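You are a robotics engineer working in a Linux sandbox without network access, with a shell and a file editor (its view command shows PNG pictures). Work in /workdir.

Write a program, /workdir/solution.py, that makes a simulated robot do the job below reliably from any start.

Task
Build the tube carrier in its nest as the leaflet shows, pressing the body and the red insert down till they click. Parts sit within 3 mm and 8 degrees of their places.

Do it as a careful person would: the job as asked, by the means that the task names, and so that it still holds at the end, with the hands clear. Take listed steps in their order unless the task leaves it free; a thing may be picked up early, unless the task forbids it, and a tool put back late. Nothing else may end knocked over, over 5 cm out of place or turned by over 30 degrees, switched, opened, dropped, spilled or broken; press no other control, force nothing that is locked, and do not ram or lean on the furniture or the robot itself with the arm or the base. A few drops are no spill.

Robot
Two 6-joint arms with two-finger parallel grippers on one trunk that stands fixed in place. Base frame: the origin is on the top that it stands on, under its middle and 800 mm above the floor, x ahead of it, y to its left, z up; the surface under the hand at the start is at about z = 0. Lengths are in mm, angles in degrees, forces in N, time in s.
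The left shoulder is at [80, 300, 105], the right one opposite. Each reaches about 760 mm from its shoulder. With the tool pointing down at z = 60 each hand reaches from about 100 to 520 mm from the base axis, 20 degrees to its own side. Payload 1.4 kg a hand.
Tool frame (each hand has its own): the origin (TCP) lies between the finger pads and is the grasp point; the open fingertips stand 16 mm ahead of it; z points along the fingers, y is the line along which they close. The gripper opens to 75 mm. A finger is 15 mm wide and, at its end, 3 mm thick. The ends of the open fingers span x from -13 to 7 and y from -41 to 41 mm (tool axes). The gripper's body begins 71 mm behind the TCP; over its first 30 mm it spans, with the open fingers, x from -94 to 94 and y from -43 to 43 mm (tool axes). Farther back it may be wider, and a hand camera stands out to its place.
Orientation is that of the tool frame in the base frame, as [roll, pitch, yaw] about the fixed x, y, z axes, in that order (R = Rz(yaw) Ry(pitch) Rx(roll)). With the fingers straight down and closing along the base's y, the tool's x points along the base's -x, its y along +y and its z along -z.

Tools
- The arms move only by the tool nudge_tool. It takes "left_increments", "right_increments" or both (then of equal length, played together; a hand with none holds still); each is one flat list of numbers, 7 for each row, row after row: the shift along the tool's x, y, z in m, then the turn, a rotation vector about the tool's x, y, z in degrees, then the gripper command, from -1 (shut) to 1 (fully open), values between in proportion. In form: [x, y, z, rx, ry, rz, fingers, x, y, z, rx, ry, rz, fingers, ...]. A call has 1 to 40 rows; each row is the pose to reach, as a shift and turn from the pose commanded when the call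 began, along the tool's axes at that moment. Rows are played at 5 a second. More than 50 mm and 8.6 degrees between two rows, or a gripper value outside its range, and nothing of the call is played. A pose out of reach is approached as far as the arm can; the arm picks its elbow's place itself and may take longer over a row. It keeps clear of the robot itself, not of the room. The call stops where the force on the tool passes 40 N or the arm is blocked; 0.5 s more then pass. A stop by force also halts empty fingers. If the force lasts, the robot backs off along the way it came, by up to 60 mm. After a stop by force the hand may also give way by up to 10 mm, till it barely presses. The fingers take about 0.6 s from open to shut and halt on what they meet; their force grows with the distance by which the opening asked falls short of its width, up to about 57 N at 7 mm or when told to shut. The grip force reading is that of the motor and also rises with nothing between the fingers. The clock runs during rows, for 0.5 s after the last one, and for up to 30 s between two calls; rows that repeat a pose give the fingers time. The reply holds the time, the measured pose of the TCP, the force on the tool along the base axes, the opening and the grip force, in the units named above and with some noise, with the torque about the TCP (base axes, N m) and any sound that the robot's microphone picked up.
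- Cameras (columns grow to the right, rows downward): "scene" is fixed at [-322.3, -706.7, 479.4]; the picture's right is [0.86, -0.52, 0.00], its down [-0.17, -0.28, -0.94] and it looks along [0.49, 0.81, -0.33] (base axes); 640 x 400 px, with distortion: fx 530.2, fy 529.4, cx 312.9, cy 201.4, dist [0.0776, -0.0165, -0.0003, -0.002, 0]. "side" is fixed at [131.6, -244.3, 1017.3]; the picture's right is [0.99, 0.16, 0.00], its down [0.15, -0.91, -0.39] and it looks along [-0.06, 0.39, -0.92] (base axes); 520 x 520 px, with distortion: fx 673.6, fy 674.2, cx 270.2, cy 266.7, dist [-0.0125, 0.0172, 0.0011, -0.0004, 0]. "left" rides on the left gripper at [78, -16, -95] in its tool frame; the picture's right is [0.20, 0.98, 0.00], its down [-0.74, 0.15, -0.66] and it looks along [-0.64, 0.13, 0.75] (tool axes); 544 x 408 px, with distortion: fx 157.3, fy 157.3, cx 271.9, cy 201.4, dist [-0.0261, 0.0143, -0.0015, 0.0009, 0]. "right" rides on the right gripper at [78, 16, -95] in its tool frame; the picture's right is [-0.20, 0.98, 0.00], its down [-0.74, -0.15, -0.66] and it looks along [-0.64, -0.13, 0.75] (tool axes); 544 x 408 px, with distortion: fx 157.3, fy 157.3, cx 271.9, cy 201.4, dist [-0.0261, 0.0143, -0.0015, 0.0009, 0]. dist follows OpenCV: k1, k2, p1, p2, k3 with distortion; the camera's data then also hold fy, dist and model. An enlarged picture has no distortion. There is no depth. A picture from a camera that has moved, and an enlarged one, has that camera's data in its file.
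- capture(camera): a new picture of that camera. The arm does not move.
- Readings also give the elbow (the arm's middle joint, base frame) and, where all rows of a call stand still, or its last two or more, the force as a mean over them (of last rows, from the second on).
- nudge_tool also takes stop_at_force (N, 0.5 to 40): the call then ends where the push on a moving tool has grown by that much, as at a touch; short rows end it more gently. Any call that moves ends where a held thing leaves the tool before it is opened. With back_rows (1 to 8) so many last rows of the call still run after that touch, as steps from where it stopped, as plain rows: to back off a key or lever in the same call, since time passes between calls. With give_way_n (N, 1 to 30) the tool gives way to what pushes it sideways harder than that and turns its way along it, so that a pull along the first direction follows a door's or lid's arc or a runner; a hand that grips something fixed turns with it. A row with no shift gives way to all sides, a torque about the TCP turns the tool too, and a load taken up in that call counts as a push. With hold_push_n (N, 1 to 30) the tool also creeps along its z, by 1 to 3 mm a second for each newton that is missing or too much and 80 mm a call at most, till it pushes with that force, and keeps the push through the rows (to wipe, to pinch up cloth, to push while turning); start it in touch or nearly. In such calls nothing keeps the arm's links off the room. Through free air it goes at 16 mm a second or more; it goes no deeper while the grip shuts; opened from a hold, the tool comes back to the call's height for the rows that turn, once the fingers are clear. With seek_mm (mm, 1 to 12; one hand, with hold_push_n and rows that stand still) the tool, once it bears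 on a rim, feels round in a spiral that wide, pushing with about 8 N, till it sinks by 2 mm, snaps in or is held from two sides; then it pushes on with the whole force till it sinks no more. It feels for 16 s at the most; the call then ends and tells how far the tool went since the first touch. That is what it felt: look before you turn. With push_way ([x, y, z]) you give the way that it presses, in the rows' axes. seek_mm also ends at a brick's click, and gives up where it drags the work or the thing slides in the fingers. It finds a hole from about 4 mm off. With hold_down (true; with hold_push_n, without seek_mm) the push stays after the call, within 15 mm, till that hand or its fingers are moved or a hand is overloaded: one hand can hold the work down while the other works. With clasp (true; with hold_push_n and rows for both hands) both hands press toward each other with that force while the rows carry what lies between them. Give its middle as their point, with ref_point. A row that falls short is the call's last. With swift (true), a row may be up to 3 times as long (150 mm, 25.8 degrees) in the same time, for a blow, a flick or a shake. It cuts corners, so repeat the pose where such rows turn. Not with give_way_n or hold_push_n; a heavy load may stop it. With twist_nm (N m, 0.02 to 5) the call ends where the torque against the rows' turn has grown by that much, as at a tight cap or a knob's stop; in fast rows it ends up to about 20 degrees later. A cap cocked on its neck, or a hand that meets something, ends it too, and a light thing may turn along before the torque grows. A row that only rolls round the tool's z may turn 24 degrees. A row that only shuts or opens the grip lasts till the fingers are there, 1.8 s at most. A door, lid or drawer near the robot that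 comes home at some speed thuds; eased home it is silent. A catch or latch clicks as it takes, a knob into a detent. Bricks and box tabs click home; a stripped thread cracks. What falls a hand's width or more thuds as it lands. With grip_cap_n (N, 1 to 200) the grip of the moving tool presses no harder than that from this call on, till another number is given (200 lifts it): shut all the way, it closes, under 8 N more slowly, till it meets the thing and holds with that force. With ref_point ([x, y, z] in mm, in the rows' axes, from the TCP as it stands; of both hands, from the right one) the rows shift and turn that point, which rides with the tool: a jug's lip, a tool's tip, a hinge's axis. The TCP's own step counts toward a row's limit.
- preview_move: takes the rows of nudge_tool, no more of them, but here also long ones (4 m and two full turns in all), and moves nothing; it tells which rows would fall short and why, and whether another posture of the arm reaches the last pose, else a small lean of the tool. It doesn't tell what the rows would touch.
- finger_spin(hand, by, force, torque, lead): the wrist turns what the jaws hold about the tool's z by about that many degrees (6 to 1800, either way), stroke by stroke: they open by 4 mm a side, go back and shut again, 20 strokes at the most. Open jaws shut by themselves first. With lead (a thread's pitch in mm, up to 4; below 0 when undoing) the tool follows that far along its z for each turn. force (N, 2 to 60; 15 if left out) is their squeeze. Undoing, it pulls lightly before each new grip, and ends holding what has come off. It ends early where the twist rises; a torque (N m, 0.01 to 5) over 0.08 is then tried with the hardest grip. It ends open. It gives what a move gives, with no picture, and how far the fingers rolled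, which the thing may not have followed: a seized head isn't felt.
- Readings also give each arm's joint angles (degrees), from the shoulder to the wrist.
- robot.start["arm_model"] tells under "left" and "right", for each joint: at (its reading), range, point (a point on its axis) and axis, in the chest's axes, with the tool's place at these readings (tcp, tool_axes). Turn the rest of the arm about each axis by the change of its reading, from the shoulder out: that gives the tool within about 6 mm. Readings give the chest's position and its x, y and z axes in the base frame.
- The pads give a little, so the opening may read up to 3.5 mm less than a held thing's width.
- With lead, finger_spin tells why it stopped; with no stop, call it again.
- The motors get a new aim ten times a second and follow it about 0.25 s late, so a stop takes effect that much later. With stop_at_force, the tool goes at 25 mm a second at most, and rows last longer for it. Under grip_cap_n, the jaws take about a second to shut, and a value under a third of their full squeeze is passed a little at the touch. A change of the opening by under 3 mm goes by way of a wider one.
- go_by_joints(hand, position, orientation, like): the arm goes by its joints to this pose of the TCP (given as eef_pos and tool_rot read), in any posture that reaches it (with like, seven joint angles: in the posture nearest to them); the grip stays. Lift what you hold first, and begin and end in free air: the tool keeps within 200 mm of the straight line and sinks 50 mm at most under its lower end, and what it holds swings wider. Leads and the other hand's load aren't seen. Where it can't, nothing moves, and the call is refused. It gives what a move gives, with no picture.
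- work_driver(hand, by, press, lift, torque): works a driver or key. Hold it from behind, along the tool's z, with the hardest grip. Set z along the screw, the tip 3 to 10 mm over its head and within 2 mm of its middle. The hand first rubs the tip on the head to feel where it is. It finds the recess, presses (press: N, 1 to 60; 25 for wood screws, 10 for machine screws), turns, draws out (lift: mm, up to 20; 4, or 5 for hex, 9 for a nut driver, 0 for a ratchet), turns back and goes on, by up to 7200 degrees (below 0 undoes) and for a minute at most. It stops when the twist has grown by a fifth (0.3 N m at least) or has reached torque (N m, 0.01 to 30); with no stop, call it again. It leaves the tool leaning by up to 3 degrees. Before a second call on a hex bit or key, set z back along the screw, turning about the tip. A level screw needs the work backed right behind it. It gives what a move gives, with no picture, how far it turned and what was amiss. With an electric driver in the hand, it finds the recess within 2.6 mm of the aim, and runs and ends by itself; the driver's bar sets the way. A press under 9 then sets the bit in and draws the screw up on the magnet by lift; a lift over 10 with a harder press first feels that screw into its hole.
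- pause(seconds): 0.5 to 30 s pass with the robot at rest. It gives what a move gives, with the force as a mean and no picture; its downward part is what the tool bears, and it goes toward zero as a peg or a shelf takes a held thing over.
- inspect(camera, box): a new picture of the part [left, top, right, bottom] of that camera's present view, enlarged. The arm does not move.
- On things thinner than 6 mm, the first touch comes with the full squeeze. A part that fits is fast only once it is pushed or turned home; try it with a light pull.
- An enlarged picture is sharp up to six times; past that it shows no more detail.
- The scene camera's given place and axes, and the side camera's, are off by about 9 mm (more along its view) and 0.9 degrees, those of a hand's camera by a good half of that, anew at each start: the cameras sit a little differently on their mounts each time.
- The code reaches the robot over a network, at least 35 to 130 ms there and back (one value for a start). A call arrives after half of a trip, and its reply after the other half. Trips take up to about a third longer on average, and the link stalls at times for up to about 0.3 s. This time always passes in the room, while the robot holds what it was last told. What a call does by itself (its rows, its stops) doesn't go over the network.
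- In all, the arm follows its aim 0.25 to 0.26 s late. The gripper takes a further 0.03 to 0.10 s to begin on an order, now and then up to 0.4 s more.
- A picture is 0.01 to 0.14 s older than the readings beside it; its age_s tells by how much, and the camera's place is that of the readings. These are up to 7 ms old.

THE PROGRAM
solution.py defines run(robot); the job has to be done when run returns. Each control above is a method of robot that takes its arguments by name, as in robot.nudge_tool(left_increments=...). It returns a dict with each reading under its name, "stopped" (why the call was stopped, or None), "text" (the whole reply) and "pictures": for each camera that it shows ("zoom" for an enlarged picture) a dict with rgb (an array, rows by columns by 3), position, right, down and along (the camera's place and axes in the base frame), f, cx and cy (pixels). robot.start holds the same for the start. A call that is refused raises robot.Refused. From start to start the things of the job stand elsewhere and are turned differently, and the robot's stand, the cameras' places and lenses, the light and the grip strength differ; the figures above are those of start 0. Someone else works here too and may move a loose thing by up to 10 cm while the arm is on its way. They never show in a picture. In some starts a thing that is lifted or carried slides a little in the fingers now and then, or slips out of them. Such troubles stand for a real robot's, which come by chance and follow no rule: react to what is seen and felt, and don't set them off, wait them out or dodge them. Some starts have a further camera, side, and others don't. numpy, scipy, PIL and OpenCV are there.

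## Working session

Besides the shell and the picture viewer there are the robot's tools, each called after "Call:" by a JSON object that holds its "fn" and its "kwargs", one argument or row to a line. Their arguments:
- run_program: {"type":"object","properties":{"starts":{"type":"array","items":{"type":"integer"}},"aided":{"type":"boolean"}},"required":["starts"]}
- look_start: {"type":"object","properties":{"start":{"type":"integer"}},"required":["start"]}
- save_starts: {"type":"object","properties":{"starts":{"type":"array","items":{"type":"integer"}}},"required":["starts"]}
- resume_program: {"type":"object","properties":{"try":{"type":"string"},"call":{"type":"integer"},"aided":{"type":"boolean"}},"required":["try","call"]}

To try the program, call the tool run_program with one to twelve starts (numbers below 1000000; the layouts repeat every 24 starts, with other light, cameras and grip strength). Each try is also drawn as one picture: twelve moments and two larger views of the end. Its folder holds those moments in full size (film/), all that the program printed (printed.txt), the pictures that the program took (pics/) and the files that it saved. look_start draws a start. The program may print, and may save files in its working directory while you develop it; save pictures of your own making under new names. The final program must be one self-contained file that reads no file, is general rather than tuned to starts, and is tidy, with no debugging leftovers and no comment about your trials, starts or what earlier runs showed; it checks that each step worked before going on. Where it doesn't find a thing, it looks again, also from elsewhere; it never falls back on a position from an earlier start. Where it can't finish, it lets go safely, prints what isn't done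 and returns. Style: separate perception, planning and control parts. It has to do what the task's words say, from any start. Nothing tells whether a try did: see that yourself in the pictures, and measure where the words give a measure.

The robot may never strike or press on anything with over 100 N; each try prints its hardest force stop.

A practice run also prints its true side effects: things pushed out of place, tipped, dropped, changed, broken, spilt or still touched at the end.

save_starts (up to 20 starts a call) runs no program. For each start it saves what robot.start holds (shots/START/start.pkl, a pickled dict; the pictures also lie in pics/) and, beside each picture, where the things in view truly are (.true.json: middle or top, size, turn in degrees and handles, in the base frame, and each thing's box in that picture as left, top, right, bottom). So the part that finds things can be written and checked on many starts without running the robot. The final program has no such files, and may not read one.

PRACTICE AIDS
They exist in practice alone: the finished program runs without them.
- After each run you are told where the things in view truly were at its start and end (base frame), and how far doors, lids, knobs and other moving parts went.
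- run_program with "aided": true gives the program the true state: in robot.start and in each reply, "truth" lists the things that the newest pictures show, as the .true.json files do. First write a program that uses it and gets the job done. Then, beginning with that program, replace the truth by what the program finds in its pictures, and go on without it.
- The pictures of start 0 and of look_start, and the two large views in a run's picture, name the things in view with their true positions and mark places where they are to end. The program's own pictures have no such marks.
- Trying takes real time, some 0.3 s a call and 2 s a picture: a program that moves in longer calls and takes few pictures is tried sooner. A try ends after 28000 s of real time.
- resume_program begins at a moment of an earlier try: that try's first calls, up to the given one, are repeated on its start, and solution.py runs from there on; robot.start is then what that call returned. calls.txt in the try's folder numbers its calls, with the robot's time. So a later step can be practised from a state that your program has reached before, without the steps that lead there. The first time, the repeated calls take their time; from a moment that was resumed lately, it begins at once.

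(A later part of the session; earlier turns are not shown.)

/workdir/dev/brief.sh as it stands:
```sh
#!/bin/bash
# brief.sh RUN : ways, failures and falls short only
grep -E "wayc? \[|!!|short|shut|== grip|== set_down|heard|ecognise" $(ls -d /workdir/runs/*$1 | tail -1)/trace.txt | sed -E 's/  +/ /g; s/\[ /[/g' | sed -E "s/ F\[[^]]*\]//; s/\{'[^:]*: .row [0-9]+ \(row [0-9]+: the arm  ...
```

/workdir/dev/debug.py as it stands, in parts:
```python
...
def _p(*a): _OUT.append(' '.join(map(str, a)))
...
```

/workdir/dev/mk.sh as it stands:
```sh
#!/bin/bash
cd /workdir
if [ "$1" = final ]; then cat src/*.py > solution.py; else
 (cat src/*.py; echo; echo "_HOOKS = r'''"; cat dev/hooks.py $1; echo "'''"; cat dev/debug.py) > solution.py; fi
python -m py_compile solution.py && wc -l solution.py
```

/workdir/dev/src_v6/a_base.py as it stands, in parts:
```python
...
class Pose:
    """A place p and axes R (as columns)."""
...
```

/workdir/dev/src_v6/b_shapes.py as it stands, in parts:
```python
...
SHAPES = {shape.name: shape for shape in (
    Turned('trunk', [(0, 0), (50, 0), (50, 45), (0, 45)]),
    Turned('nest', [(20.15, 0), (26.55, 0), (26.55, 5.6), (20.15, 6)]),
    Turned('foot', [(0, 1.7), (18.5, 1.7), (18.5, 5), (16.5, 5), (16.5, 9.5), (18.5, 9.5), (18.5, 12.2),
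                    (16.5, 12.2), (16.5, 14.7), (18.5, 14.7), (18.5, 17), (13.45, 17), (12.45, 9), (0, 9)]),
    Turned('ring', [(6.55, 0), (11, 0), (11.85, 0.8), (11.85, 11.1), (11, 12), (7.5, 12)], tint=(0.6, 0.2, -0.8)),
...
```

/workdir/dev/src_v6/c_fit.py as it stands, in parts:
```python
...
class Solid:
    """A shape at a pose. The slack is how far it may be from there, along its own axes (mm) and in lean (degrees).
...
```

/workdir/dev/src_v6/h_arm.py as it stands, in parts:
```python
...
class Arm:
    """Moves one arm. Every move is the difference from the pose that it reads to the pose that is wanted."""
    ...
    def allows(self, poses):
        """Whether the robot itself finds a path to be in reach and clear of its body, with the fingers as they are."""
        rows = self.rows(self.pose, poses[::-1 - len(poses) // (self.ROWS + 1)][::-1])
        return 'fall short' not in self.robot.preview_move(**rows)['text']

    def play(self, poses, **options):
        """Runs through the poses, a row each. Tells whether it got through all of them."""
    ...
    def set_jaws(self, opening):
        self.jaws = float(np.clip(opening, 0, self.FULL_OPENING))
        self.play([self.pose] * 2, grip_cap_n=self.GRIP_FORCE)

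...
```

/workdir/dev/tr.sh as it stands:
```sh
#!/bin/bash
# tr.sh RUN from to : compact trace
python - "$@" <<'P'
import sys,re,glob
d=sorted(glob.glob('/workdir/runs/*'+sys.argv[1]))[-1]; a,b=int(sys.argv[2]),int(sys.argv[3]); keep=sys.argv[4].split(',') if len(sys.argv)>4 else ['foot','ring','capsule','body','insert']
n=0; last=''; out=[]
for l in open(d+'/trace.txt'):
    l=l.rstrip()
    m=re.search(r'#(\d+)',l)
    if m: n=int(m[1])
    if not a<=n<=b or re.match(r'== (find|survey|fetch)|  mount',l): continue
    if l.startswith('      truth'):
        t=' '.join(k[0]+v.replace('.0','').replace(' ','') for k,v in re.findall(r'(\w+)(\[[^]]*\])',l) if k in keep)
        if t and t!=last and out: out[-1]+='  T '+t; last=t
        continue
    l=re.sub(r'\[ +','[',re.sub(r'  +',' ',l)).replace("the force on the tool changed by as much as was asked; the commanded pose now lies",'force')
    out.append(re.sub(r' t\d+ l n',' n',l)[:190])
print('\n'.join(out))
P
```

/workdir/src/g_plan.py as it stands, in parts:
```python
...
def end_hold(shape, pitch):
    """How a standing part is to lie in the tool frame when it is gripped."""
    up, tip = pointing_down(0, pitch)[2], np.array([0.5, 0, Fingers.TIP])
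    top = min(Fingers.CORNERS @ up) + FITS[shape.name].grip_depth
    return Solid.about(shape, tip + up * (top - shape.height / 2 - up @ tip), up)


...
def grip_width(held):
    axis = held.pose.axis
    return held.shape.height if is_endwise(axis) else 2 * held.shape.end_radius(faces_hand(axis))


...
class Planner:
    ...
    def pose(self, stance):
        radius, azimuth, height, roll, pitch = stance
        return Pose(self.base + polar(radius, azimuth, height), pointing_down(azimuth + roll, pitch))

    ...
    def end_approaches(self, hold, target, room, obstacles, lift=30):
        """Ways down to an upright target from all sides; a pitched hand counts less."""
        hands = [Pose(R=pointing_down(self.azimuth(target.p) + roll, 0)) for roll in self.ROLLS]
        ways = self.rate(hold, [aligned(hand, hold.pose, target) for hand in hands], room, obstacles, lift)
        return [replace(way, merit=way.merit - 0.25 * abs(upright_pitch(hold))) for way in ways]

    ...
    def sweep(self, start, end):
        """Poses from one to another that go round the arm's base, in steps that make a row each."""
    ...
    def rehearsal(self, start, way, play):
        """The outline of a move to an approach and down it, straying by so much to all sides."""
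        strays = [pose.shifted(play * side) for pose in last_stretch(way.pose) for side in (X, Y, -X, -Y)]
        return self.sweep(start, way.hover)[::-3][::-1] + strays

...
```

```bash
cd /workdir; grep -A3 -E "^jaws (20|50) z (20|60) az (-45)" runs/044_start2/trace.txt | cut -c1-110; cat > dev/probe3.py <<'EOF'
def _run_probe(robot):
    raw = robot.robot
    arm = Arm(robot, 'left'); pl = arm.planner
    arm.play(pl.sweep(arm.pose, pl.pose((125, -43, 105, 30, -10))))
    for name, place in (('foot', (112.4, 247.5, 4.3)), ('ring', (106, 250, 4.3)), ('foot', (118, 300, 4.3)), ('foot', (105, 215, 4.3))):
      part = Solid(SHAPES[name], Pose(place))
      for room in (9, 16):
        arm.set_jaws(grip_width(end_hold(part.shape, 0)) + room)
        _p(name, place, 'room', room)
        for pitch in (0, -10, -20, -28, -35):
            ways = pl.end_approaches(end_hold(part.shape, pitch), part.pose, room, [])
            _p('  pitch %3d' % pitch, ' '.join('%3.0f%s' % (max(w.clearance, -99), '+' if w.clearance > -25 and arm.allows(pl.rehearsal(arm.pose, w, 0)) else ' ') for w in ways[9:23]))
run = _run_probe
EOF
dev/mk.sh dev/probe3.py
```

```text
jaws 20 z 20 az -45
  pitch   0   140   125   105   100   130   160   160   120    85   100   105   105   120
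  pitch -15   165   130   110   100   125   130   125    95    65    80    95   105   120
  pitch -30  path   135   110   100   105   105    95    75    60    60    80   100   115
--
jaws 20 z 60 az -45
  pitch   0   110    95    95    95   115   140   140    75    85    95    95   100   115
  pitch -15   115    95    95    85   100   105   105    80    75    85    90    95   115
  pitch -30   120   110   100    85    90    90    85    85    80    80    85   100   115
--
jaws 50 z 20 az -45
  pitch   0   145   140   120   115   135   160   160   120    90   105   115   115   130
  pitch -15  path   150   125   120   125   130   130    95    65    90   105   110   125
  pitch -30  path   150   130   120   105   105    95    75    65    65    90   105   115
--
jaws 50 z 60 az -45
  pitch   0   130   110   110   105   115   140   140    80    90   105   110   110   130
  pitch -15   130   110   110   105   100   105   105    85    80    95   105   110   135
  pitch -30   130   125   115   105   105   105   100    90    80    85   100   110   130
1853 solution.py
```

Call:
{"fn": "run_program", "kwargs": {
  "starts": [2],
  "aided": true
}}

```text
start 2: the program ran to its end; ended at 28 s after 148 calls; force stops 0; side effects: none; picture: runs/050_start2/film.png
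truly, at the start (base frame, mm): ribbed carrier foot middle [269.0, 397.0, 9.0], turned 20.0 degrees; brass ballast ring middle [81.0, 80.0, 6.0], turned -165.0 degrees; blue chip capsule middle [146.0, -111.0, 6.0], turned -70.0 degrees; numbered carrier body middle [80.0, 140.0, 15.0], turned -125.0 degrees; red funnel insert middle [293.0, 304.0, 14.0], turned 107.0 degrees; blue plug middle [377.0, -293.0, 7.0], turned -90.0 degrees; red plug middle [377.0, -227.0, 7.0], turned -90.0 degrees; carrier leaflet middle [454.0, 302.0, 133.0], turned -90.0 degrees; red plug middle [377.0, -163.0, 7.0], turned -90.0 degrees; red lead middle [250.0, -195.0, 3.0]; green plug middle [377.0, -97.0, 7.0], turned -90.0 degrees; green plug middle [377.0, -33.0, 7.0], turned -90.0 degrees; green lead middle [250.0, -65.0, 3.0]
truly, at the end (base frame, mm): ribbed carrier foot middle [269.0, 397.0, 9.0], turned 20.0 degrees; brass ballast ring middle [81.0, 80.0, 6.0], turned -165.0 degrees; blue chip capsule middle [146.0, -111.0, 6.0], turned -70.0 degrees; numbered carrier body middle [80.0, 140.0, 15.0], turned -125.0 degrees; red funnel insert middle [293.0, 304.0, 14.0], turned 107.0 degrees; blue plug middle [377.0, -293.0, 7.0], turned -90.0 degrees; red plug middle [377.0, -227.0, 7.0], turned -90.0 degrees; red plug middle [377.0, -163.0, 7.0], turned -90.0 degrees; red lead middle [250.0, -195.0, 3.0]; green plug middle [377.0, -97.0, 7.0], turned -90.0 degrees; green plug middle [377.0, -33.0, 7.0], turned -90.0 degrees; green lead middle [250.0, -65.0, 3.0]; carrier leaflet middle [454.0, 302.0, 133.0], turned -90.0 degrees

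END calls 148 pics 0 t 25 real 79 cpu 6 mem 90
```

```bash
cd /workdir; echo "roll        -40  -30  -20  -10    0   10   20   30   40   50   60   70   80   90"; grep -E "room|pitch" runs/050_start2/trace.txt | cut -c1-90
```

```text
roll        -40  -30  -20  -10    0   10   20   30   40   50   60   70   80   90
foot (112.4, 247.5, 4.3) room 9
  pitch   0 -19  -23  -37  -47  -34  -20   -9   -6  -12  -18  -27  -35  -33  -36 
  pitch -10 -19  -29  -39  -41  -32  -21   -9   -1   -4  -10  -17  -25  -32  -31 
  pitch -20 -99  -99  -99  -99  -99  -99  -99  -99  -99  -99  -10  -15  -23  -30 
  pitch -28 -99  -99  -99  -99  -99  -99  -99  -99  -99  -99  -99  -99  -99  -99 
  pitch -35 -99  -99  -99  -99  -99  -99  -99  -99  -99  -99  -99  -99  -99  -99 
foot (112.4, 247.5, 4.3) room 16
  pitch   0 -23  -23  -37  -47  -34  -20   -9   -6  -12  -18  -27  -37  -35  -39 
  pitch -10 -22  -29  -39  -41  -32  -21   -9   -1   -5  -11  -18  -26  -35  -34 
  pitch -20 -99  -99  -99  -99  -99  -99  -99  -99  -99  -99  -12  -18  -25  -33 
  pitch -28 -99  -99  -99  -99  -99  -99  -99  -99  -99  -99  -99  -99  -99  -99 
  pitch -35 -99  -99  -99  -99  -99  -99  -99  -99  -99  -99  -99  -99  -99  -99 
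ring (106, 250, 4.3) room 9
  pitch   0 -19  -24  -36  -44  -33  -20  -14  -12  -18  -23  -30  -36  -35  -36 
  pitch -10 -20  -31  -42  -45  -34  -22  -11   -6   -8  -13  -19  -26  -31  -32 
  pitch -20 -99  -99  -99  -99  -99  -99  -99  -99  -99  -99  -11  -16  -23  -29 
  pitch -28 -99  -99  -99  -99  -99  -99  -99  -99  -99  -99  -99  -99  -99  -99 
  pitch -35 -99  -99  -99  -99  -99  -99  -99  -99  -99  -99  -99  -99  -99  -99 
ring (106, 250, 4.3) room 16
  pitch   0 -22  -24  -36  -44  -33  -20  -15  -12  -18  -23  -30  -39  -35  -38 
  pitch -10 -23  -31  -42  -45  -34  -22  -11   -7   -9  -14  -20  -28  -35  -33 
  pitch -20 -99  -99  -99  -99  -99  -99  -99  -99  -99  -99  -13  -19  -25  -32 
  pitch -28 -99  -99  -99  -99  -99  -99  -99  -99  -99  -99  -99  -99  -99  -99 
  pitch -35 -99  -99  -99  -99  -99  -99  -99  -99  -99  -99  -99  -99  -99  -99 
foot (118, 300, 4.3) room 9
  pitch   0 -25  -26  -39  -44  -33  -21  -16  -20  -25  -31  -36  -40  -43  -43 
  pitch -10 -23  -33  -43  -43  -33  -23  -13  -12  -18  -24  -30  -36  -40  -40 
  pitch -20 -99  -99  -99  -99  -99  -99  -99  -99  -99  -99  -24  -29  -35  -40 
  pitch -28 -99  -99  -99  -99  -99  -99  -99  -99  -99  -99  -99  -99  -99  -99 
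  pitch -35 -99  -99  -99  -99  -99  -99  -99  -99  -99  -99  -99  -99  -99  -99 
foot (118, 300, 4.3) room 16
  pitch   0 -25  -26  -39  -44  -33  -21  -16  -20  -25  -31  -36  -40  -43  -43 
  pitch -10 -23  -33  -43  -43  -33  -23  -13  -12  -17  -25  -31  -37  -38  -40 
  pitch -20 -99  -99  -99  -99  -99  -99  -99  -99  -99  -99  -26  -31  -37  -39 
  pitch -28 -99  -99  -99  -99  -99  -99  -99  -99  -99  -99  -99  -99  -99  -99 
  pitch -35 -99  -99  -99  -99  -99  -99  -99  -99  -99  -99  -99  -99  -99  -99 
foot (105, 215, 4.3) room 9
  pitch   0 -25  -25  -34  -43  -34  -24  -12    1    5   -1   -9  -14  -15  -15 
  pitch -10 -24  -23  -23  -25  -19  -13   -4    1    6    4    0   -6  -11  -13 
  pitch -20 -99  -99  -99  -99  -99  -99  -99  -99  -99  -99    0   -4   -8  -12 
  pitch -28 -99  -99  -99  -99  -99  -99  -99  -99  -99  -99  -99  -99  -99  -99 
  pitch -35 -99  -99  -99  -99  -99  -99  -99  -99  -99  -99  -99  -99  -99  -99 
foot (105, 215, 4.3) room 16
  pitch   0 -26  -26  -34  -43  -34  -24  -12    1    7   -2  -11  -17  -19  -18 
  pitch -10 -26  -24  -23  -25  -19  -13   -4    3    7+   6    0   -9  -14  -16 
  pitch -20 -99  -99  -99  -99  -99  -99  -99  -99  -99  -99    1   -3   -8  -13 
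  pitch -28 -99  -99  -99  -99  -99  -99  -99  -99  -99  -99  -99  -99  -99  -99 
  pitch -35 -99  -99  -99  -99  -99  -99  -99  -99  -99  -99  -99  -99  -99  -99 
```

```bash
cd /workdir; dev/mk.sh; rm -rf dev/src_v6; cp -r src dev/src_v6
```

```text
1840 solution.py
```

Call:
{"fn": "run_program", "kwargs": {
  "starts": [96,97,98,99,100,101,102,103,104,105,106,107],
  "aided": true
}}

```text
start 96: the program ran to its end; ended at 271 s after 286 calls; force stops 0; side effects: none; picture: runs/051_start96/film.png
truly, at the start (base frame, mm): ribbed carrier foot middle [171.0, 138.0, 9.0], turned -89.0 degrees; brass ballast ring middle [175.0, -8.0, 6.0], turned 91.0 degrees; blue chip capsule middle [166.0, -45.0, 6.0], turned -113.0 degrees; numbered carrier body middle [37.0, 160.0, 15.0], turned -123.0 degrees; red funnel insert middle [216.0, 235.0, 14.0], turned 148.0 degrees; red plug middle [327.0, -327.0, 7.0], turned -90.0 degrees; carrier leaflet middle [407.0, 227.0, 133.0], turned -92.0 degrees; red plug middle [327.0, -263.0, 7.0], turned -90.0 degrees; blue plug middle [327.0, -393.0, 7.0], turned -90.0 degrees; green plug middle [327.0, -197.0, 7.0], turned -90.0 degrees; red lead middle [200.0, -295.0, 3.0]; green plug middle [327.0, -133.0, 7.0], turned -90.0 degrees; green lead middle [200.0, -165.0, 3.0]
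truly, at the end (base frame, mm): ribbed carrier foot middle [132.0, 50.0, 15.0], turned -108.0 degrees; brass ballast ring middle [132.0, 49.0, 21.0], turned 117.0 degrees; blue chip capsule middle [132.0, 49.0, 21.0], turned -115.0 degrees; numbered carrier body middle [132.0, 50.0, 38.0], turned -126.0 degrees; red funnel insert middle [132.0, 50.0, 46.0], turned 76.0 degrees; red plug middle [327.0, -327.0, 7.0], turned -90.0 degrees; red plug middle [327.0, -263.0, 7.0], turned -90.0 degrees; blue plug middle [327.0, -393.0, 7.0], turned -90.0 degrees; green plug middle [327.0, -197.0, 7.0], turned -90.0 degrees; red lead middle [200.0, -295.0, 3.0]; carrier leaflet middle [407.0, 227.0, 133.0], turned -92.0 degrees; green plug middle [327.0, -133.0, 7.0], turned -90.0 degrees; green lead middle [200.0, -165.0, 3.0]
#230 snap
#280 snap
END calls 286 pics 91 t 271 real 598 cpu 75 mem 203

start 97: the program ran to its end; ended at 263 s after 297 calls; force stops 0; side effects: none; picture: runs/051_start97/film.png
truly, at the start (base frame, mm): ribbed carrier foot middle [164.0, 141.0, 9.0], turned 147.0 degrees; brass ballast ring middle [288.0, 163.0, 6.0], turned -180.0 degrees; blue chip capsule middle [14.0, 114.0, 6.0], turned -116.0 degrees; numbered carrier body middle [132.0, -79.0, 15.0], turned 66.0 degrees; red funnel insert middle [250.0, 94.0, 14.0], turned 72.0 degrees; red plug middle [377.0, -327.0, 7.0], turned -90.0 degrees; red plug middle [377.0, -263.0, 7.0], turned -90.0 degrees; blue plug middle [377.0, -393.0, 7.0], turned -90.0 degrees; carrier leaflet middle [431.0, 237.0, 133.0], turned -89.0 degrees; green plug middle [377.0, -197.0, 7.0], turned -90.0 degrees; red lead middle [250.0, -295.0, 3.0]; green plug middle [377.0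, -133.0, 7.0], turned -90.0 degrees; green lead middle [250.0, -165.0, 3.0]
truly, at the end (base frame, mm): ribbed carrier foot middle [184.0, 51.0, 15.0], turned 77.0 degrees; brass ballast ring middle [184.0, 50.0, 21.0], turned -103.0 degrees; blue chip capsule middle [184.0, 50.0, 21.0], turned -148.0 degrees; numbered carrier body middle [184.0, 51.0, 38.0], turned 120.0 degrees; red funnel insert middle [184.0, 51.0, 46.0], turned 73.0 degrees; red plug middle [377.0, -327.0, 7.0], turned -90.0 degrees; red plug middle [377.0, -263.0, 7.0], turned -90.0 degrees; blue plug middle [377.0, -393.0, 7.0], turned -90.0 degrees; green plug middle [377.0, -197.0, 7.0], turned -90.0 degrees; carrier leaflet middle [431.0, 237.0, 133.0], turned -89.0 degrees; red lead middle [250.0, -295.0, 3.0]; green plug middle [377.0, -133.0, 7.0], turned -90.0 degrees; green lead middle [250.0, -165.0, 3.0]
#243 snap
#290 snap
END calls 297 pics 93 t 263 real 550 cpu 56 mem 197

start 98: the program ran to its end; ended at 226 s after 264 calls; force stops 0; side effects: none; picture: runs/051_start98/film.png
truly, at the start (base frame, mm): ribbed carrier foot middle [269.0, 397.0, 9.0], turned 20.0 degrees; brass ballast ring middle [81.0, 80.0, 6.0], turned -165.0 degrees; blue chip capsule middle [146.0, -111.0, 6.0], turned -70.0 degrees; numbered carrier body middle [80.0, 140.0, 15.0], turned -125.0 degrees; red funnel insert middle [293.0, 304.0, 14.0], turned 107.0 degrees; blue plug middle [377.0, -293.0, 7.0], turned -90.0 degrees; red plug middle [377.0, -227.0, 7.0], turned -90.0 degrees; carrier leaflet middle [454.0, 302.0, 133.0], turned -90.0 degrees; red plug middle [377.0, -163.0, 7.0], turned -90.0 degrees; red lead middle [250.0, -195.0, 3.0]; green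 plug middle [377.0, -97.0, 7.0], turned -90.0 degrees; green plug middle [377.0, -33.0, 7.0], turned -90.0 degrees; green lead middle [250.0, -65.0, 3.0]
truly, at the end (base frame, mm): ribbed carrier foot middle [184.0, 149.0, 15.0], turned -36.0 degrees; brass ballast ring middle [183.0, 149.0, 21.0], turned -173.0 degrees; blue chip capsule middle [183.0, 148.0, 21.0], turned -122.0 degrees; numbered carrier body middle [184.0, 149.0, 38.0], turned -123.0 degrees; red funnel insert middle [184.0, 149.0, 46.0], turned -16.0 degrees; blue plug middle [377.0, -293.0, 7.0], turned -90.0 degrees; red plug middle [377.0, -227.0, 7.0], turned -90.0 degrees; red plug middle [377.0, -163.0, 7.0], turned -90.0 degrees; carrier leaflet middle [454.0, 302.0, 133.0], turned -90.0 degrees; red lead middle [250.0, -195.0, 3.0]; green plug middle [377.0, -97.0, 7.0], turned -90.0 degrees; green plug middle [377.0, -33.0, 7.0], turned -90.0 degrees; green lead middle [250.0, -65.0, 3.0]
#212 snap
#258 snap
END calls 264 pics 87 t 226 real 499 cpu 47 mem 174

start 99: the program ran to its end; ended at 299 s after 319 calls; force stops 0; side effects: none; picture: runs/051_start99/film.png
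truly, at the start (base frame, mm): ribbed carrier foot middle [186.0, 93.0, 9.0], turned 175.0 degrees; brass ballast ring middle [177.0, 147.0, 6.0], turned 118.0 degrees; blue chip capsule middle [196.0, -33.0, 6.0], turned 46.0 degrees; numbered carrier body middle [119.0, 175.0, 15.0], turned -113.0 degrees; red funnel insert middle [158.0, -106.0, 14.0], turned 94.0 degrees; red plug middle [327.0, -313.0, 7.0], turned -90.0 degrees; green plug middle [327.0, -247.0, 7.0], turned -90.0 degrees; red plug middle [327.0, -377.0, 7.0], turned -90.0 degrees; green plug middle [327.0, -183.0, 7.0], turned -90.0 degrees; red lead middle [200.0, -345.0, 3.0]; green lead middle [200.0, -215.0, 3.0]; blue plug middle [327.0, -443.0, 7.0], turned -90.0 degrees; carrier leaflet middle [357.0, 224.0, 133.0], turned -93.0 degrees; label roll middle [591.0, 643.0, 147.0], turned -180.0 degrees
truly, at the end (base frame, mm): ribbed carrier foot middle [134.0, 0.0, 15.0], turned -171.0 degrees; brass ballast ring middle [134.0, 1.0, 21.0], turned 107.0 degrees; blue chip capsule middle [134.0, 0.0, 21.0], turned 20.0 degrees; numbered carrier body middle [134.0, 0.0, 38.0], turned -160.0 degrees; red funnel insert middle [134.0, 0.0, 46.0], turned 64.0 degrees; red plug middle [327.0, -313.0, 7.0], turned -90.0 degrees; green plug middle [327.0, -247.0, 7.0], turned -90.0 degrees; red plug middle [327.0, -377.0, 7.0], turned -90.0 degrees; carrier leaflet middle [357.0, 224.0, 133.0], turned -93.0 degrees; green plug middle [327.0, -183.0, 7.0], turned -90.0 degrees; red lead middle [200.0, -345.0, 3.0]; green lead middle [200.0, -215.0, 3.0]; blue plug middle [327.0, -443.0, 7.0], turned -90.0 degrees
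#257 snap
#312 snap
END calls 319 pics 110 t 299 real 662 cpu 96 mem 209

start 100: the program ran to its end; ended at 450 s after 398 calls; force stops 0; side effects: none; picture: runs/051_start100/film.png
truly, at the start (base frame, mm): ribbed carrier foot middle [231.0, 44.0, 9.0], turned 74.0 degrees; brass ballast ring middle [53.0, 68.0, 6.0], turned 151.0 degrees; blue chip capsule middle [111.0, 142.0, 6.0], turned -144.0 degrees; numbered carrier body middle [222.0, 241.0, 15.0], turned 166.0 degrees; red funnel insert middle [190.0, 342.0, 14.0], turned -19.0 degrees; carrier leaflet middle [408.0, 328.0, 133.0], turned -92.0 degrees; blue plug middle [377.0, -293.0, 7.0], turned -90.0 degrees; red plug middle [377.0, -227.0, 7.0], turned -90.0 degrees; red plug middle [377.0, -163.0, 7.0], turned -90.0 degrees; red lead middle [250.0, -195.0, 3.0]; green plug middle [377.0, -97.0, 7.0], turned -90.0 degrees; green plug middle [377.0, -33.0, 7.0], turned -90.0 degrees; green lead middle [250.0, -65.0, 3.0]
truly, at the end (base frame, mm): ribbed carrier foot middle [182.0, 151.0, 15.0], turned -174.0 degrees; brass ballast ring middle [182.0, 151.0, 21.0], turned 11.0 degrees; blue chip capsule middle [181.0, 151.0, 21.0], turned -52.0 degrees; numbered carrier body middle [182.0, 151.0, 38.0], turned -155.0 degrees; red funnel insert middle [182.0, 151.0, 46.0], turned -85.0 degrees; blue plug middle [377.0, -293.0, 7.0], turned -90.0 degrees; red plug middle [377.0, -227.0, 7.0], turned -90.0 degrees; red plug middle [377.0, -163.0, 7.0], turned -90.0 degrees; carrier leaflet middle [414.0, 327.0, 133.0], turned -91.0 degrees; red lead middle [250.0, -195.0, 3.0]; green plug middle [377.0, -97.0, 7.0], turned -90.0 degrees; green plug middle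 [377.0, -33.0, 7.0], turned -90.0 degrees; green lead middle [250.0, -65.0, 3.0]
heck_seat foot False
#134 row 3 (row 3: joint 4 at its end (1 is at the shoulder); short by 8.0 
#135 !! set_down: the way is blocked
#135 !! set_down: the way is blocked
#135 !! set_down: the way is blocked
#135 !! set_down: the way is blocked
#135 !! set_down: the way is blocked
#135 !! set_down: the way is blocked
#135 !! set_down: the way is blocked
#135 !! set_down: the way is blocked
#135 !! set_down: the way is blocked
#135 !! set_down: the way is blocked
#135 !! set_down: the way is blocked
#139 stopped in row 19 (left hand): the force on the tool changed by as muc 
#339 snap
#391 snap
END calls 398 pics 124 t 450 real 953 cpu 198 mem 192

start 101: the program ran to its end; ended at 228 s after 270 calls; force stops 0; side effects: none; picture: runs/051_start101/film.png
truly, at the start (base frame, mm): ribbed carrier foot middle [274.0, 334.0, 9.0], turned 32.0 degrees; brass ballast ring middle [305.0, 142.0, 6.0], turned -77.0 degrees; blue chip capsule middle [268.0, 146.0, 6.0], turned 161.0 degrees; numbered carrier body middle [173.0, 244.0, 15.0], turned 56.0 degrees; red funnel insert middle [223.0, 57.0, 14.0], turned -128.0 degrees; blue plug middle [377.0, -293.0, 7.0], turned -90.0 degrees; red plug middle [377.0, -227.0, 7.0], turned -90.0 degrees; carrier leaflet middle [461.0, 305.0, 133.0], turned -89.0 degrees; red plug middle [377.0, -163.0, 7.0], turned -90.0 degrees; red lead middle [250.0, -195.0, 3.0]; green plug middle [377.0, -97.0, 7.0], turned -90.0 degrees; green plug middle [377.0, -33.0, 7.0], turned -90.0 degrees; green lead middle [250.0, -65.0, 3.0]
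truly, at the end (base frame, mm): ribbed carrier foot middle [182.0, 149.0, 15.0], turned -29.0 degrees; brass ballast ring middle [182.0, 149.0, 21.0], turned -108.0 degrees; blue chip capsule middle [182.0, 149.0, 21.0], turned 147.0 degrees; numbered carrier body middle [182.0, 149.0, 38.0], turned -8.0 degrees; red funnel insert middle [182.0, 149.0, 46.0], turned -122.0 degrees; blue plug middle [377.0, -293.0, 7.0], turned -90.0 degrees; red plug middle [377.0, -227.0, 7.0], turned -90.0 degrees; red plug middle [377.0, -163.0, 7.0], turned -90.0 degrees; red lead middle [250.0, -195.0, 3.0]; carrier leaflet middle [461.0, 305.0, 133.0], turned -89.0 degrees; green plug middle [377.0, -97.0, 7.0], turned -90.0 degrees; green plug middle [377.0, -33.0, 7.0], turned -90.0 degrees; green lead middle [250.0, -65.0, 3.0]
#213 snap
#264 snap
END calls 270 pics 88 t 228 real 519 cpu 63 mem 200

start 102: the program ran to its end; ended at 294 s after 293 calls; force stops 0; side effects: none; picture: runs/051_start102/film.png
truly, at the start (base frame, mm): ribbed carrier foot middle [0.0, 160.0, 9.0], turned 123.0 degrees; brass ballast ring middle [215.0, -45.0, 6.0], turned -23.0 degrees; blue chip capsule middle [270.0, 19.0, 6.0], turned 84.0 degrees; numbered carrier body middle [207.0, 236.0, 15.0], turned -63.0 degrees; red funnel insert middle [148.0, 182.0, 14.0], turned 129.0 degrees; red plug middle [327.0, -327.0, 7.0], turned -90.0 degrees; red plug middle [327.0, -263.0, 7.0], turned -90.0 degrees; carrier leaflet middle [404.0, 211.0, 133.0], turned -92.0 degrees; blue plug middle [327.0, -393.0, 7.0], turned -90.0 degrees; green plug middle [327.0, -197.0, 7.0], turned -90.0 degrees; red lead middle [200.0, -295.0, 3.0]; green plug middle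 [327.0, -133.0, 7.0], turned -90.0 degrees; green lead middle [200.0, -165.0, 3.0]
truly, at the end (base frame, mm): ribbed carrier foot middle [133.0, 50.0, 15.0], turned -146.0 degrees; brass ballast ring middle [133.0, 49.0, 21.0], turned -31.0 degrees; blue chip capsule middle [134.0, 50.0, 21.0], turned 104.0 degrees; numbered carrier body middle [133.0, 50.0, 38.0], turned 157.0 degrees; red funnel insert middle [133.0, 50.0, 46.0], turned 67.0 degrees; red plug middle [327.0, -327.0, 7.0], turned -90.0 degrees; red plug middle [327.0, -263.0, 7.0], turned -90.0 degrees; blue plug middle [327.0, -393.0, 7.0], turned -90.0 degrees; green plug middle [327.0, -197.0, 7.0], turned -90.0 degrees; red lead middle [200.0, -295.0, 3.0]; carrier leaflet middle [404.0, 211.0, 133.0], turned -92.0 degrees; green plug middle [327.0, -133.0, 7.0], turned -90.0 degrees; green lead middle [200.0, -165.0, 3.0]
#191 !! grip: the body has moved
#241 snap
#286 snap
END calls 293 pics 95 t 294 real 651 cpu 104 mem 191

start 103: the program ran to its end; ended at 278 s after 291 calls; force stops 0; side effects: none; picture: runs/051_start103/film.png
truly, at the start (base frame, mm): ribbed carrier foot middle [180.0, 195.0, 9.0], turned 0.0 degrees; brass ballast ring middle [148.0, -65.0, 6.0], turned 106.0 degrees; blue chip capsule middle [152.0, -128.0, 6.0], turned -4.0 degrees; numbered carrier body middle [212.0, 124.0, 15.0], turned -46.0 degrees; red funnel insert middle [243.0, 209.0, 14.0], turned 153.0 degrees; red plug middle [377.0, -327.0, 7.0], turned -90.0 degrees; red plug middle [377.0, -263.0, 7.0], turned -90.0 degrees; blue plug middle [377.0, -393.0, 7.0], turned -90.0 degrees; green plug middle [377.0, -197.0, 7.0], turned -90.0 degrees; red lead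 middle [250.0, -295.0, 3.0]; carrier leaflet middle [458.0, 169.0, 133.0], turned -77.0 degrees; green plug middle [377.0, -133.0, 7.0], turned -90.0 degrees; green lead middle [250.0, -165.0, 3.0]
truly, at the end (base frame, mm): ribbed carrier foot middle [184.0, 50.0, 15.0], turned -78.0 degrees; brass ballast ring middle [184.0, 51.0, 21.0], turned 105.0 degrees; blue chip capsule middle [183.0, 50.0, 21.0], turned -77.0 degrees; numbered carrier body middle [184.0, 50.0, 38.0], turned -39.0 degrees; red funnel insert middle [184.0, 50.0, 46.0], turned 116.0 degrees; red plug middle [377.0, -327.0, 7.0], turned -90.0 degrees; red plug middle [377.0, -263.0, 7.0], turned -90.0 degrees; blue plug middle [377.0, -393.0, 7.0], turned -90.0 degrees; green plug middle [377.0, -197.0, 7.0], turned -90.0 degrees; red lead middle [250.0, -295.0, 3.0]; green plug middle [377.0, -133.0, 7.0], turned -90.0 degrees; green lead middle [250.0, -165.0, 3.0]; carrier leaflet middle [458.0, 169.0, 133.0], turned -77.0 degrees
#236 snap
#284 snap
END calls 291 pics 99 t 278 real 623 cpu 83 mem 211

start 104: the program ran to its end; ended at 287 s after 348 calls; force stops 0; side effects: none; picture: runs/051_start104/film.png
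truly, at the start (base frame, mm): ribbed carrier foot middle [244.0, 221.0, 9.0], turned -92.0 degrees; brass ballast ring middle [261.0, 317.0, 6.0], turned -140.0 degrees; blue chip capsule middle [79.0, -51.0, 6.0], turned -12.0 degrees; numbered carrier body middle [261.0, 87.0, 15.0], turned 161.0 degrees; red funnel insert middle [79.0, 41.0, 14.0], turned 115.0 degrees; red plug middle [377.0, -277.0, 7.0], turned -90.0 degrees; blue plug middle [377.0, -343.0, 7.0], turned -90.0 degrees; red plug middle [377.0, -213.0, 7.0], turned -90.0 degrees; carrier leaflet middle [464.0, 250.0, 133.0], turned -90.0 degrees; green plug middle [377.0, -147.0, 7.0], turned -90.0 degrees; red lead middle [250.0, -245.0, 3.0]; green plug middle [377.0, -83.0, 7.0], turned -90.0 degrees; green lead middle [250.0, -115.0, 3.0]
truly, at the end (base frame, mm): ribbed carrier foot middle [183.0, 100.0, 15.0], turned -100.0 degrees; brass ballast ring middle [182.0, 100.0, 21.0], turned 155.0 degrees; blue chip capsule middle [181.0, 101.0, 21.0], turned -73.0 degrees; numbered carrier body middle [183.0, 100.0, 38.0], turned -171.0 degrees; red funnel insert middle [183.0, 100.0, 46.0], turned 82.0 degrees; red plug middle [377.0, -277.0, 7.0], turned -90.0 degrees; blue plug middle [377.0, -343.0, 7.0], turned -90.0 degrees; red plug middle [377.0, -213.0, 7.0], turned -90.0 degrees; green plug middle [377.0, -147.0, 7.0], turned -90.0 degrees; red lead middle [250.0, -245.0, 3.0]; carrier leaflet middle [464.0, 250.0, 133.0], turned -90.0 degrees; green plug middle [377.0, -83.0, 7.0], turned -90.0 degrees; green lead middle [250.0, -115.0, 3.0]
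#210 !! grip: the body has moved
#265 snap
#323 stopped in row 6 (left hand): the force on the tool changed by as much
#341 snap
END calls 348 pics 104 t 286 real 610 cpu 71 mem 174

start 105: the program ran to its end; ended at 209 s after 259 calls; force stops 0; side effects: none; picture: runs/051_start105/film.png
truly, at the start (base frame, mm): ribbed carrier foot middle [234.0, 265.0, 9.0], turned 6.0 degrees; brass ballast ring middle [114.0, 115.0, 6.0], turned -86.0 degrees; blue chip capsule middle [277.0, 83.0, 6.0], turned -142.0 degrees; numbered carrier body middle [240.0, 341.0, 15.0], turned -109.0 degrees; red funnel insert middle [122.0, 202.0, 14.0], turned -88.0 degrees; blue plug middle [377.0, -293.0, 7.0], turned -90.0 degrees; red plug middle [377.0, -227.0, 7.0], turned -90.0 degrees; carrier leaflet middle [443.0, 288.0, 133.0], turned -94.0 degrees; red plug middle [377.0, -163.0, 7.0], turned -90.0 degrees; red lead middle [250.0, -195.0, 3.0]; green plug middle [377.0, -97.0, 7.0], turned -90.0 degrees; green plug middle [377.0, -33.0, 7.0], turned -90.0 degrees; green lead middle [250.0, -65.0, 3.0]
truly, at the end (base frame, mm): ribbed carrier foot middle [184.0, 151.0, 15.0], turned 4.0 degrees; brass ballast ring middle [183.0, 150.0, 21.0], turned -61.0 degrees; blue chip capsule middle [183.0, 151.0, 21.0], turned -107.0 degrees; numbered carrier body middle [184.0, 151.0, 38.0], turned 180.0 degrees; red funnel insert middle [184.0, 151.0, 46.0], turned -121.0 degrees; blue plug middle [377.0, -293.0, 7.0], turned -90.0 degrees; red plug middle [377.0, -227.0, 7.0], turned -90.0 degrees; red plug middle [377.0, -163.0, 7.0], turned -90.0 degrees; carrier leaflet middle [443.0, 288.0, 133.0], turned -94.0 degrees; red lead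 middle [250.0, -195.0, 3.0]; green plug middle [377.0, -97.0, 7.0], turned -90.0 degrees; green plug middle [377.0, -33.0, 7.0], turned -90.0 degrees; green lead middle [250.0, -65.0, 3.0]
#206 snap
#253 snap
END calls 259 pics 86 t 209 real 484 cpu 55 mem 175

start 106: the program ran to its end; ended at 286 s after 307 calls; force stops 0; side effects: none; picture: runs/051_start106/film.png
truly, at the start (base frame, mm): ribbed carrier foot middle [279.0, 121.0, 9.0], turned -18.0 degrees; brass ballast ring middle [236.0, -23.0, 6.0], turned 100.0 degrees; blue chip capsule middle [181.0, 125.0, 6.0], turned -69.0 degrees; numbered carrier body middle [149.0, 168.0, 15.0], turned -100.0 degrees; red funnel insert middle [95.0, -59.0, 14.0], turned -55.0 degrees; red plug middle [377.0, -327.0, 7.0], turned -90.0 degrees; red plug middle [377.0, -263.0, 7.0], turned -90.0 degrees; blue plug middle [377.0, -393.0, 7.0], turned -90.0 degrees; green plug middle [377.0, -197.0, 7.0], turned -90.0 degrees; carrier leaflet middle [431.0, 216.0, 133.0], turned -90.0 degrees; red lead middle [250.0, -295.0, 3.0]; green plug middle [377.0, -133.0, 7.0], turned -90.0 degrees; green lead middle [250.0, -165.0, 3.0]
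truly, at the end (base frame, mm): ribbed carrier foot middle [184.0, 50.0, 15.0], turned 20.0 degrees; brass ballast ring middle [184.0, 50.0, 21.0], turned 99.0 degrees; blue chip capsule middle [183.0, 50.0, 21.0], turned -96.0 degrees; numbered carrier body middle [184.0, 50.0, 38.0], turned -139.0 degrees; red funnel insert middle [184.0, 50.0, 46.0], turned -122.0 degrees; red plug middle [377.0, -327.0, 7.0], turned -90.0 degrees; red plug middle [377.0, -263.0, 7.0], turned -90.0 degrees; blue plug middle [377.0, -393.0, 7.0], turned -90.0 degrees; green plug middle [377.0, -197.0, 7.0], turned -90.0 degrees; red lead middle [250.0, -295.0, 3.0]; carrier leaflet middle [431.0, 216.0, 133.0], turned -90.0 degrees; green plug middle [377.0, -133.0, 7.0], turned -90.0 degrees; green lead middle [250.0, -165.0, 3.0]
#31 !! grip: the foot has moved
#249 snap
#301 snap
END calls 307 pics 100 t 286 real 622 cpu 90 mem 190

start 107: the program ran to its end; ended at 229 s after 278 calls; force stops 0; side effects: none; picture: runs/051_start107/film.png
truly, at the start (base frame, mm): ribbed carrier foot middle [83.0, 133.0, 9.0], turned 45.0 degrees; brass ballast ring middle [281.0, 145.0, 6.0], turned 92.0 degrees; blue chip capsule middle [147.0, 130.0, 6.0], turned -77.0 degrees; numbered carrier body middle [124.0, -34.0, 15.0], turned 163.0 degrees; red funnel insert middle [263.0, 240.0, 14.0], turned 13.0 degrees; red plug middle [377.0, -327.0, 7.0], turned -90.0 degrees; red plug middle [377.0, -263.0, 7.0], turned -90.0 degrees; blue plug middle [377.0, -393.0, 7.0], turned -90.0 degrees; green plug middle [377.0, -197.0, 7.0], turned -90.0 degrees; carrier leaflet middle [467.0, 238.0, 133.0], turned -76.0 degrees; red lead middle [250.0, -295.0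, 3.0]; green plug middle [377.0, -133.0, 7.0], turned -90.0 degrees; green lead middle [250.0, -165.0, 3.0]
truly, at the end (base frame, mm): ribbed carrier foot middle [183.0, 49.0, 15.0], turned 12.0 degrees; brass ballast ring middle [183.0, 50.0, 21.0], turned 63.0 degrees; blue chip capsule middle [184.0, 49.0, 21.0], turned -81.0 degrees; numbered carrier body middle [183.0, 49.0, 38.0], turned 178.0 degrees; red funnel insert middle [183.0, 49.0, 46.0], turned -35.0 degrees; red plug middle [377.0, -327.0, 7.0], turned -90.0 degrees; red plug middle [377.0, -263.0, 7.0], turned -90.0 degrees; blue plug middle [377.0, -393.0, 7.0], turned -90.0 degrees; green plug middle [377.0, -197.0, 7.0], turned -90.0 degrees; red lead middle [250.0, -295.0, 3.0]; green plug middle [377.0, -133.0, 7.0], turned -90.0 degrees; carrier leaflet middle [467.0, 238.0, 133.0], turned -76.0 degrees; green lead middle [250.0, -165.0, 3.0]
#225 snap
#272 snap
END calls 278 pics 89 t 229 real 510 cpu 51 mem 192
```

```bash
cd /workdir; dev/brief.sh 051_start100 | uniq | head -40; dev/tr.sh 051_start100 122 145 | cut -c1-220 | uniq | head -60
```

```text
 way [305.1 -57. 105. -0.2 0.3] clear 55 merit 18 open 53
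 wayc [300.2 -56.3 105. -0.2 -1. ] clear 42 merit 18 open 53
 way [300.2 -56.3 105. -0.2 -1. ] clear 42 merit 18 open 53
== grip #25 t23
 shut True op 35.5 want 37.0 upright pitch -0
#52 !! pick: the foot is not in the fingers
 way [300.1 -59.6 105. -0.2 -0.6] clear 59 merit 18 open 53
 #61 recognise foot sup 0.93 axis [0.4 0.1 10. ] mid [211.5 41.2 13.3] ev 80 OK
 wayc [300.7 -59.6 105. -0.2 -0.7] clear 58 merit 18 open 53
 way [300.7 -59.6 105. -0.2 -0.7] clear 58 merit 18 open 53
== grip #67 t62
 shut True op 35.9 want 37.0 upright pitch 1
#89 !! put_in: the foot is not in the fingers
 #97 recognise foot sup 0.83 axis [-0.4 -0.1 -10. ] mid [168.4 145. 21.9] ev 29 OK
 way [190.6 -56.6 105. -78.6 -22. ] clear 7 merit -6 open 53
 #103 recognise foot sup 0.88 axis [-0.1 -2.2 -9.8] mid [172.5 149.6 21. ] ev 30 OK
 wayc [190.2 -54.4 105. -48.4 -22. ] clear 6 merit -5 open 53
 way [190.2 -54.4 105. -48.4 -22. ] clear 6 merit -5 open 53
== grip #108 t115
 shut True op 35.6 want 37.0 upright pitch 147
 #134 d[27.2 -1.2 -41.5] g0 -> p[173.4 139.7 96.8] op35.6 {'left hand out of reach, approached as far as the a
== set_down #135 t136
#135 !! set_down: the way is blocked
== set_down #135 t136
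#135 !! set_down: the way is blocked
== set_down #135 t136
#135 !! set_down: the way is blocked
== set_down #135 t136
#135 !! set_down: the way is blocked
== set_down #135 t136
#135 !! set_down: the way is blocked
== set_down #135 t136
#135 !! set_down: the way is blocked
== set_down #135 t136
#135 !! set_down: the way is blocked
== set_down #135 t136
#135 !! set_down: the way is blocked
== set_down #135 t136
#135 !! set_down: the way is blocked
== set_down #135 t136
 #122 look foot p[173.8 148.8 33. ] lean[-1.8 -0. ] sup 0.86 in tool [-5.9 -0.8 21.4]
 #123 n8 d[-8.9 -0.8 12.6] g53 feel -> p[172.9 140.6 39.8] F[0.7 -0.5 0.6] op52.9  T f[173,141,21] r[53,68,6] c[111,142,6] b[222,241,15] i[190,342,14]
 #124 n1 d[-0.1 -0.6 1.2] g53 -> p[172.6 142.3 38.4] F[0. -0.1 0.2] op52.9
 #125 look foot p[174. 147.8 33.1] lean[-2. 0.8] sup 0.85 in tool [1.9 0.2 7.5]
 #126 n1 d[-1.2 0.2 -1.3] g53 feel -> p[172.9 141.6 38.6] F[-0.1 1. 0.1] op52.9
 #127 n1 d[-0.5 -0.2 -0.5] g53 -> p[172.9 141.6 38.6] F[-0.1 -0.2 -0.5] op52.9
 #128 n1 d[-0.5 -0.2 -0.5] g53 -> p[172.8 139.9 38.8] F[-0.6 0.6 -0.1] op52.9
 #129 n1 d[0.3 -0.4 0.2] g53 -> p[172.6 139.8 38.8] F[0. 0.3 -0.3] op52.9
 #130 look foot p[173.8 147.7 33.2] lean[-1.8 0.4] sup 0.83 in tool [3.6 -0.6 9.1]
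 #131 n2 d[0. 0. 0.] g0 -> p[172. 140.2 38.6] F[0.1 -0.4 -0.3] op35.6
 shut True op 35.6 want 37.0 upright pitch 147
 #132 n2 d[10.9 0.2 -16.8] g0 -> p[172.5 140.5 55.4] F[0.2 0. -0.6] op35.6  T f[173,141,37] r[53,68,6] c[111,142,6] b[222,241,15] i[190,342,14]
 #133 look || held foot p[3.7 0.3 8.6] lean[-31.2 0.2] sup 0.95
 #134 n3 d[27.2 -1.2 -41.5] g0 -> p[173.4 139.7 96.8] F[0.5 0.7 -1.1] op35.6 {'left hand out of reach, approached as far as the arm can': 'row 3 (row 3: joint 4 at its end (1 is at the shoul  T f[173,140,79] r[53,68,6] c
 #135 n1 d[-3.3 4.5 -2.3] g0 -> p[175.7 134.2 97.4] F[-0.2 1.6 0.3] op35.6  T f[175,134,79] r[53,68,6] c[111,142,6] b[222,241,15] i[190,342,14]
== set_down #135 t136
#135 !! set_down: the way is blocked
== recover #135 t136
== set_down #135 t136
#135 !! set_down: the way is blocked
== recover #135 t136
== set_down #135 t136
#135 !! set_down: the way is blocked
== recover #135 t136
== set_down #135 t136
#135 !! set_down: the way is blocked
== recover #135 t136
== set_down #135 t136
#135 !! set_down: the way is blocked
== recover #135 t136
== set_down #135 t136
#135 !! set_down: the way is blocked
== recover #135 t136
== set_down #135 t136
#135 !! set_down: the way is blocked
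== recover #135 t136
== set_down #135 t136
#135 !! set_down: the way is blocked
== recover #135 t136
== set_down #135 t136
#135 !! set_down: the way is blocked
== recover #135 t136
== set_down #135 t136
#135 !! set_down: the way is blocked
== recover #135 t136
== set_down #135 t136
#135 !! set_down: the way is blocked
== recover #135 t136
== set_down #135 t136  T f[176,134,79] r[53,68,6] c[111,142,6] b[222,241,15] i[190,342,14]
 #137 n14 d[65.3 91. 30.7] g0 -> p[280.5 183.4 106.7] F[-0.1 0.1 -1. ] op35.6  T f[274,174,93] r[53,68,6] c[111,142,6] b[222,241,15] i[190,342,14]
 #138 n3 d[33. 0.5 38. ] g0 -> p[281.2 182.7 57.7] F[0.7 0.9 -1.3] op35.6  T f[275,174,44] r[53,68,6] c[111,142,6] b[222,241,15] i[190,342,14]
 #139 n28 d[36.2 0.1 41.4] g0 feel -> p[281.8 183. 34. ] F[-0.7 -0.3 0.4] op35.6 {'stopped': "stopped in row 19 (left hand): force on the row's line, as far along as the tool got", 'the left  T f[276,174,21] r[53,68,6] c
 #140 n2 d[0. -0. 0.] g48 -> p[282.9 182.5 33.6] F[0.1 0.1 0. ] op47.8  T f[293,210,9] r[53,68,6] c[111,142,6] b[222,241,15] i[190,342,14]
 #141 n4 d[-46.7 0.7 -54. ] g48 -> p[282.8 183.2 102.4] F[-0.8 -0.1 -0.7] op47.8
== pick foot #141 t178
== get_over foot #141 t178
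 #142 n2 d[-0. -0. 0.] g53 -> p[282.9 183.1 102.5] F[-0.2 0.3 -0.4] op52.7
 #144 n2 d[0. 0. 0.] g46 -> p[283.1 183.5 103.1] F[-1.2 -0.1 -0.4] op45.7
```

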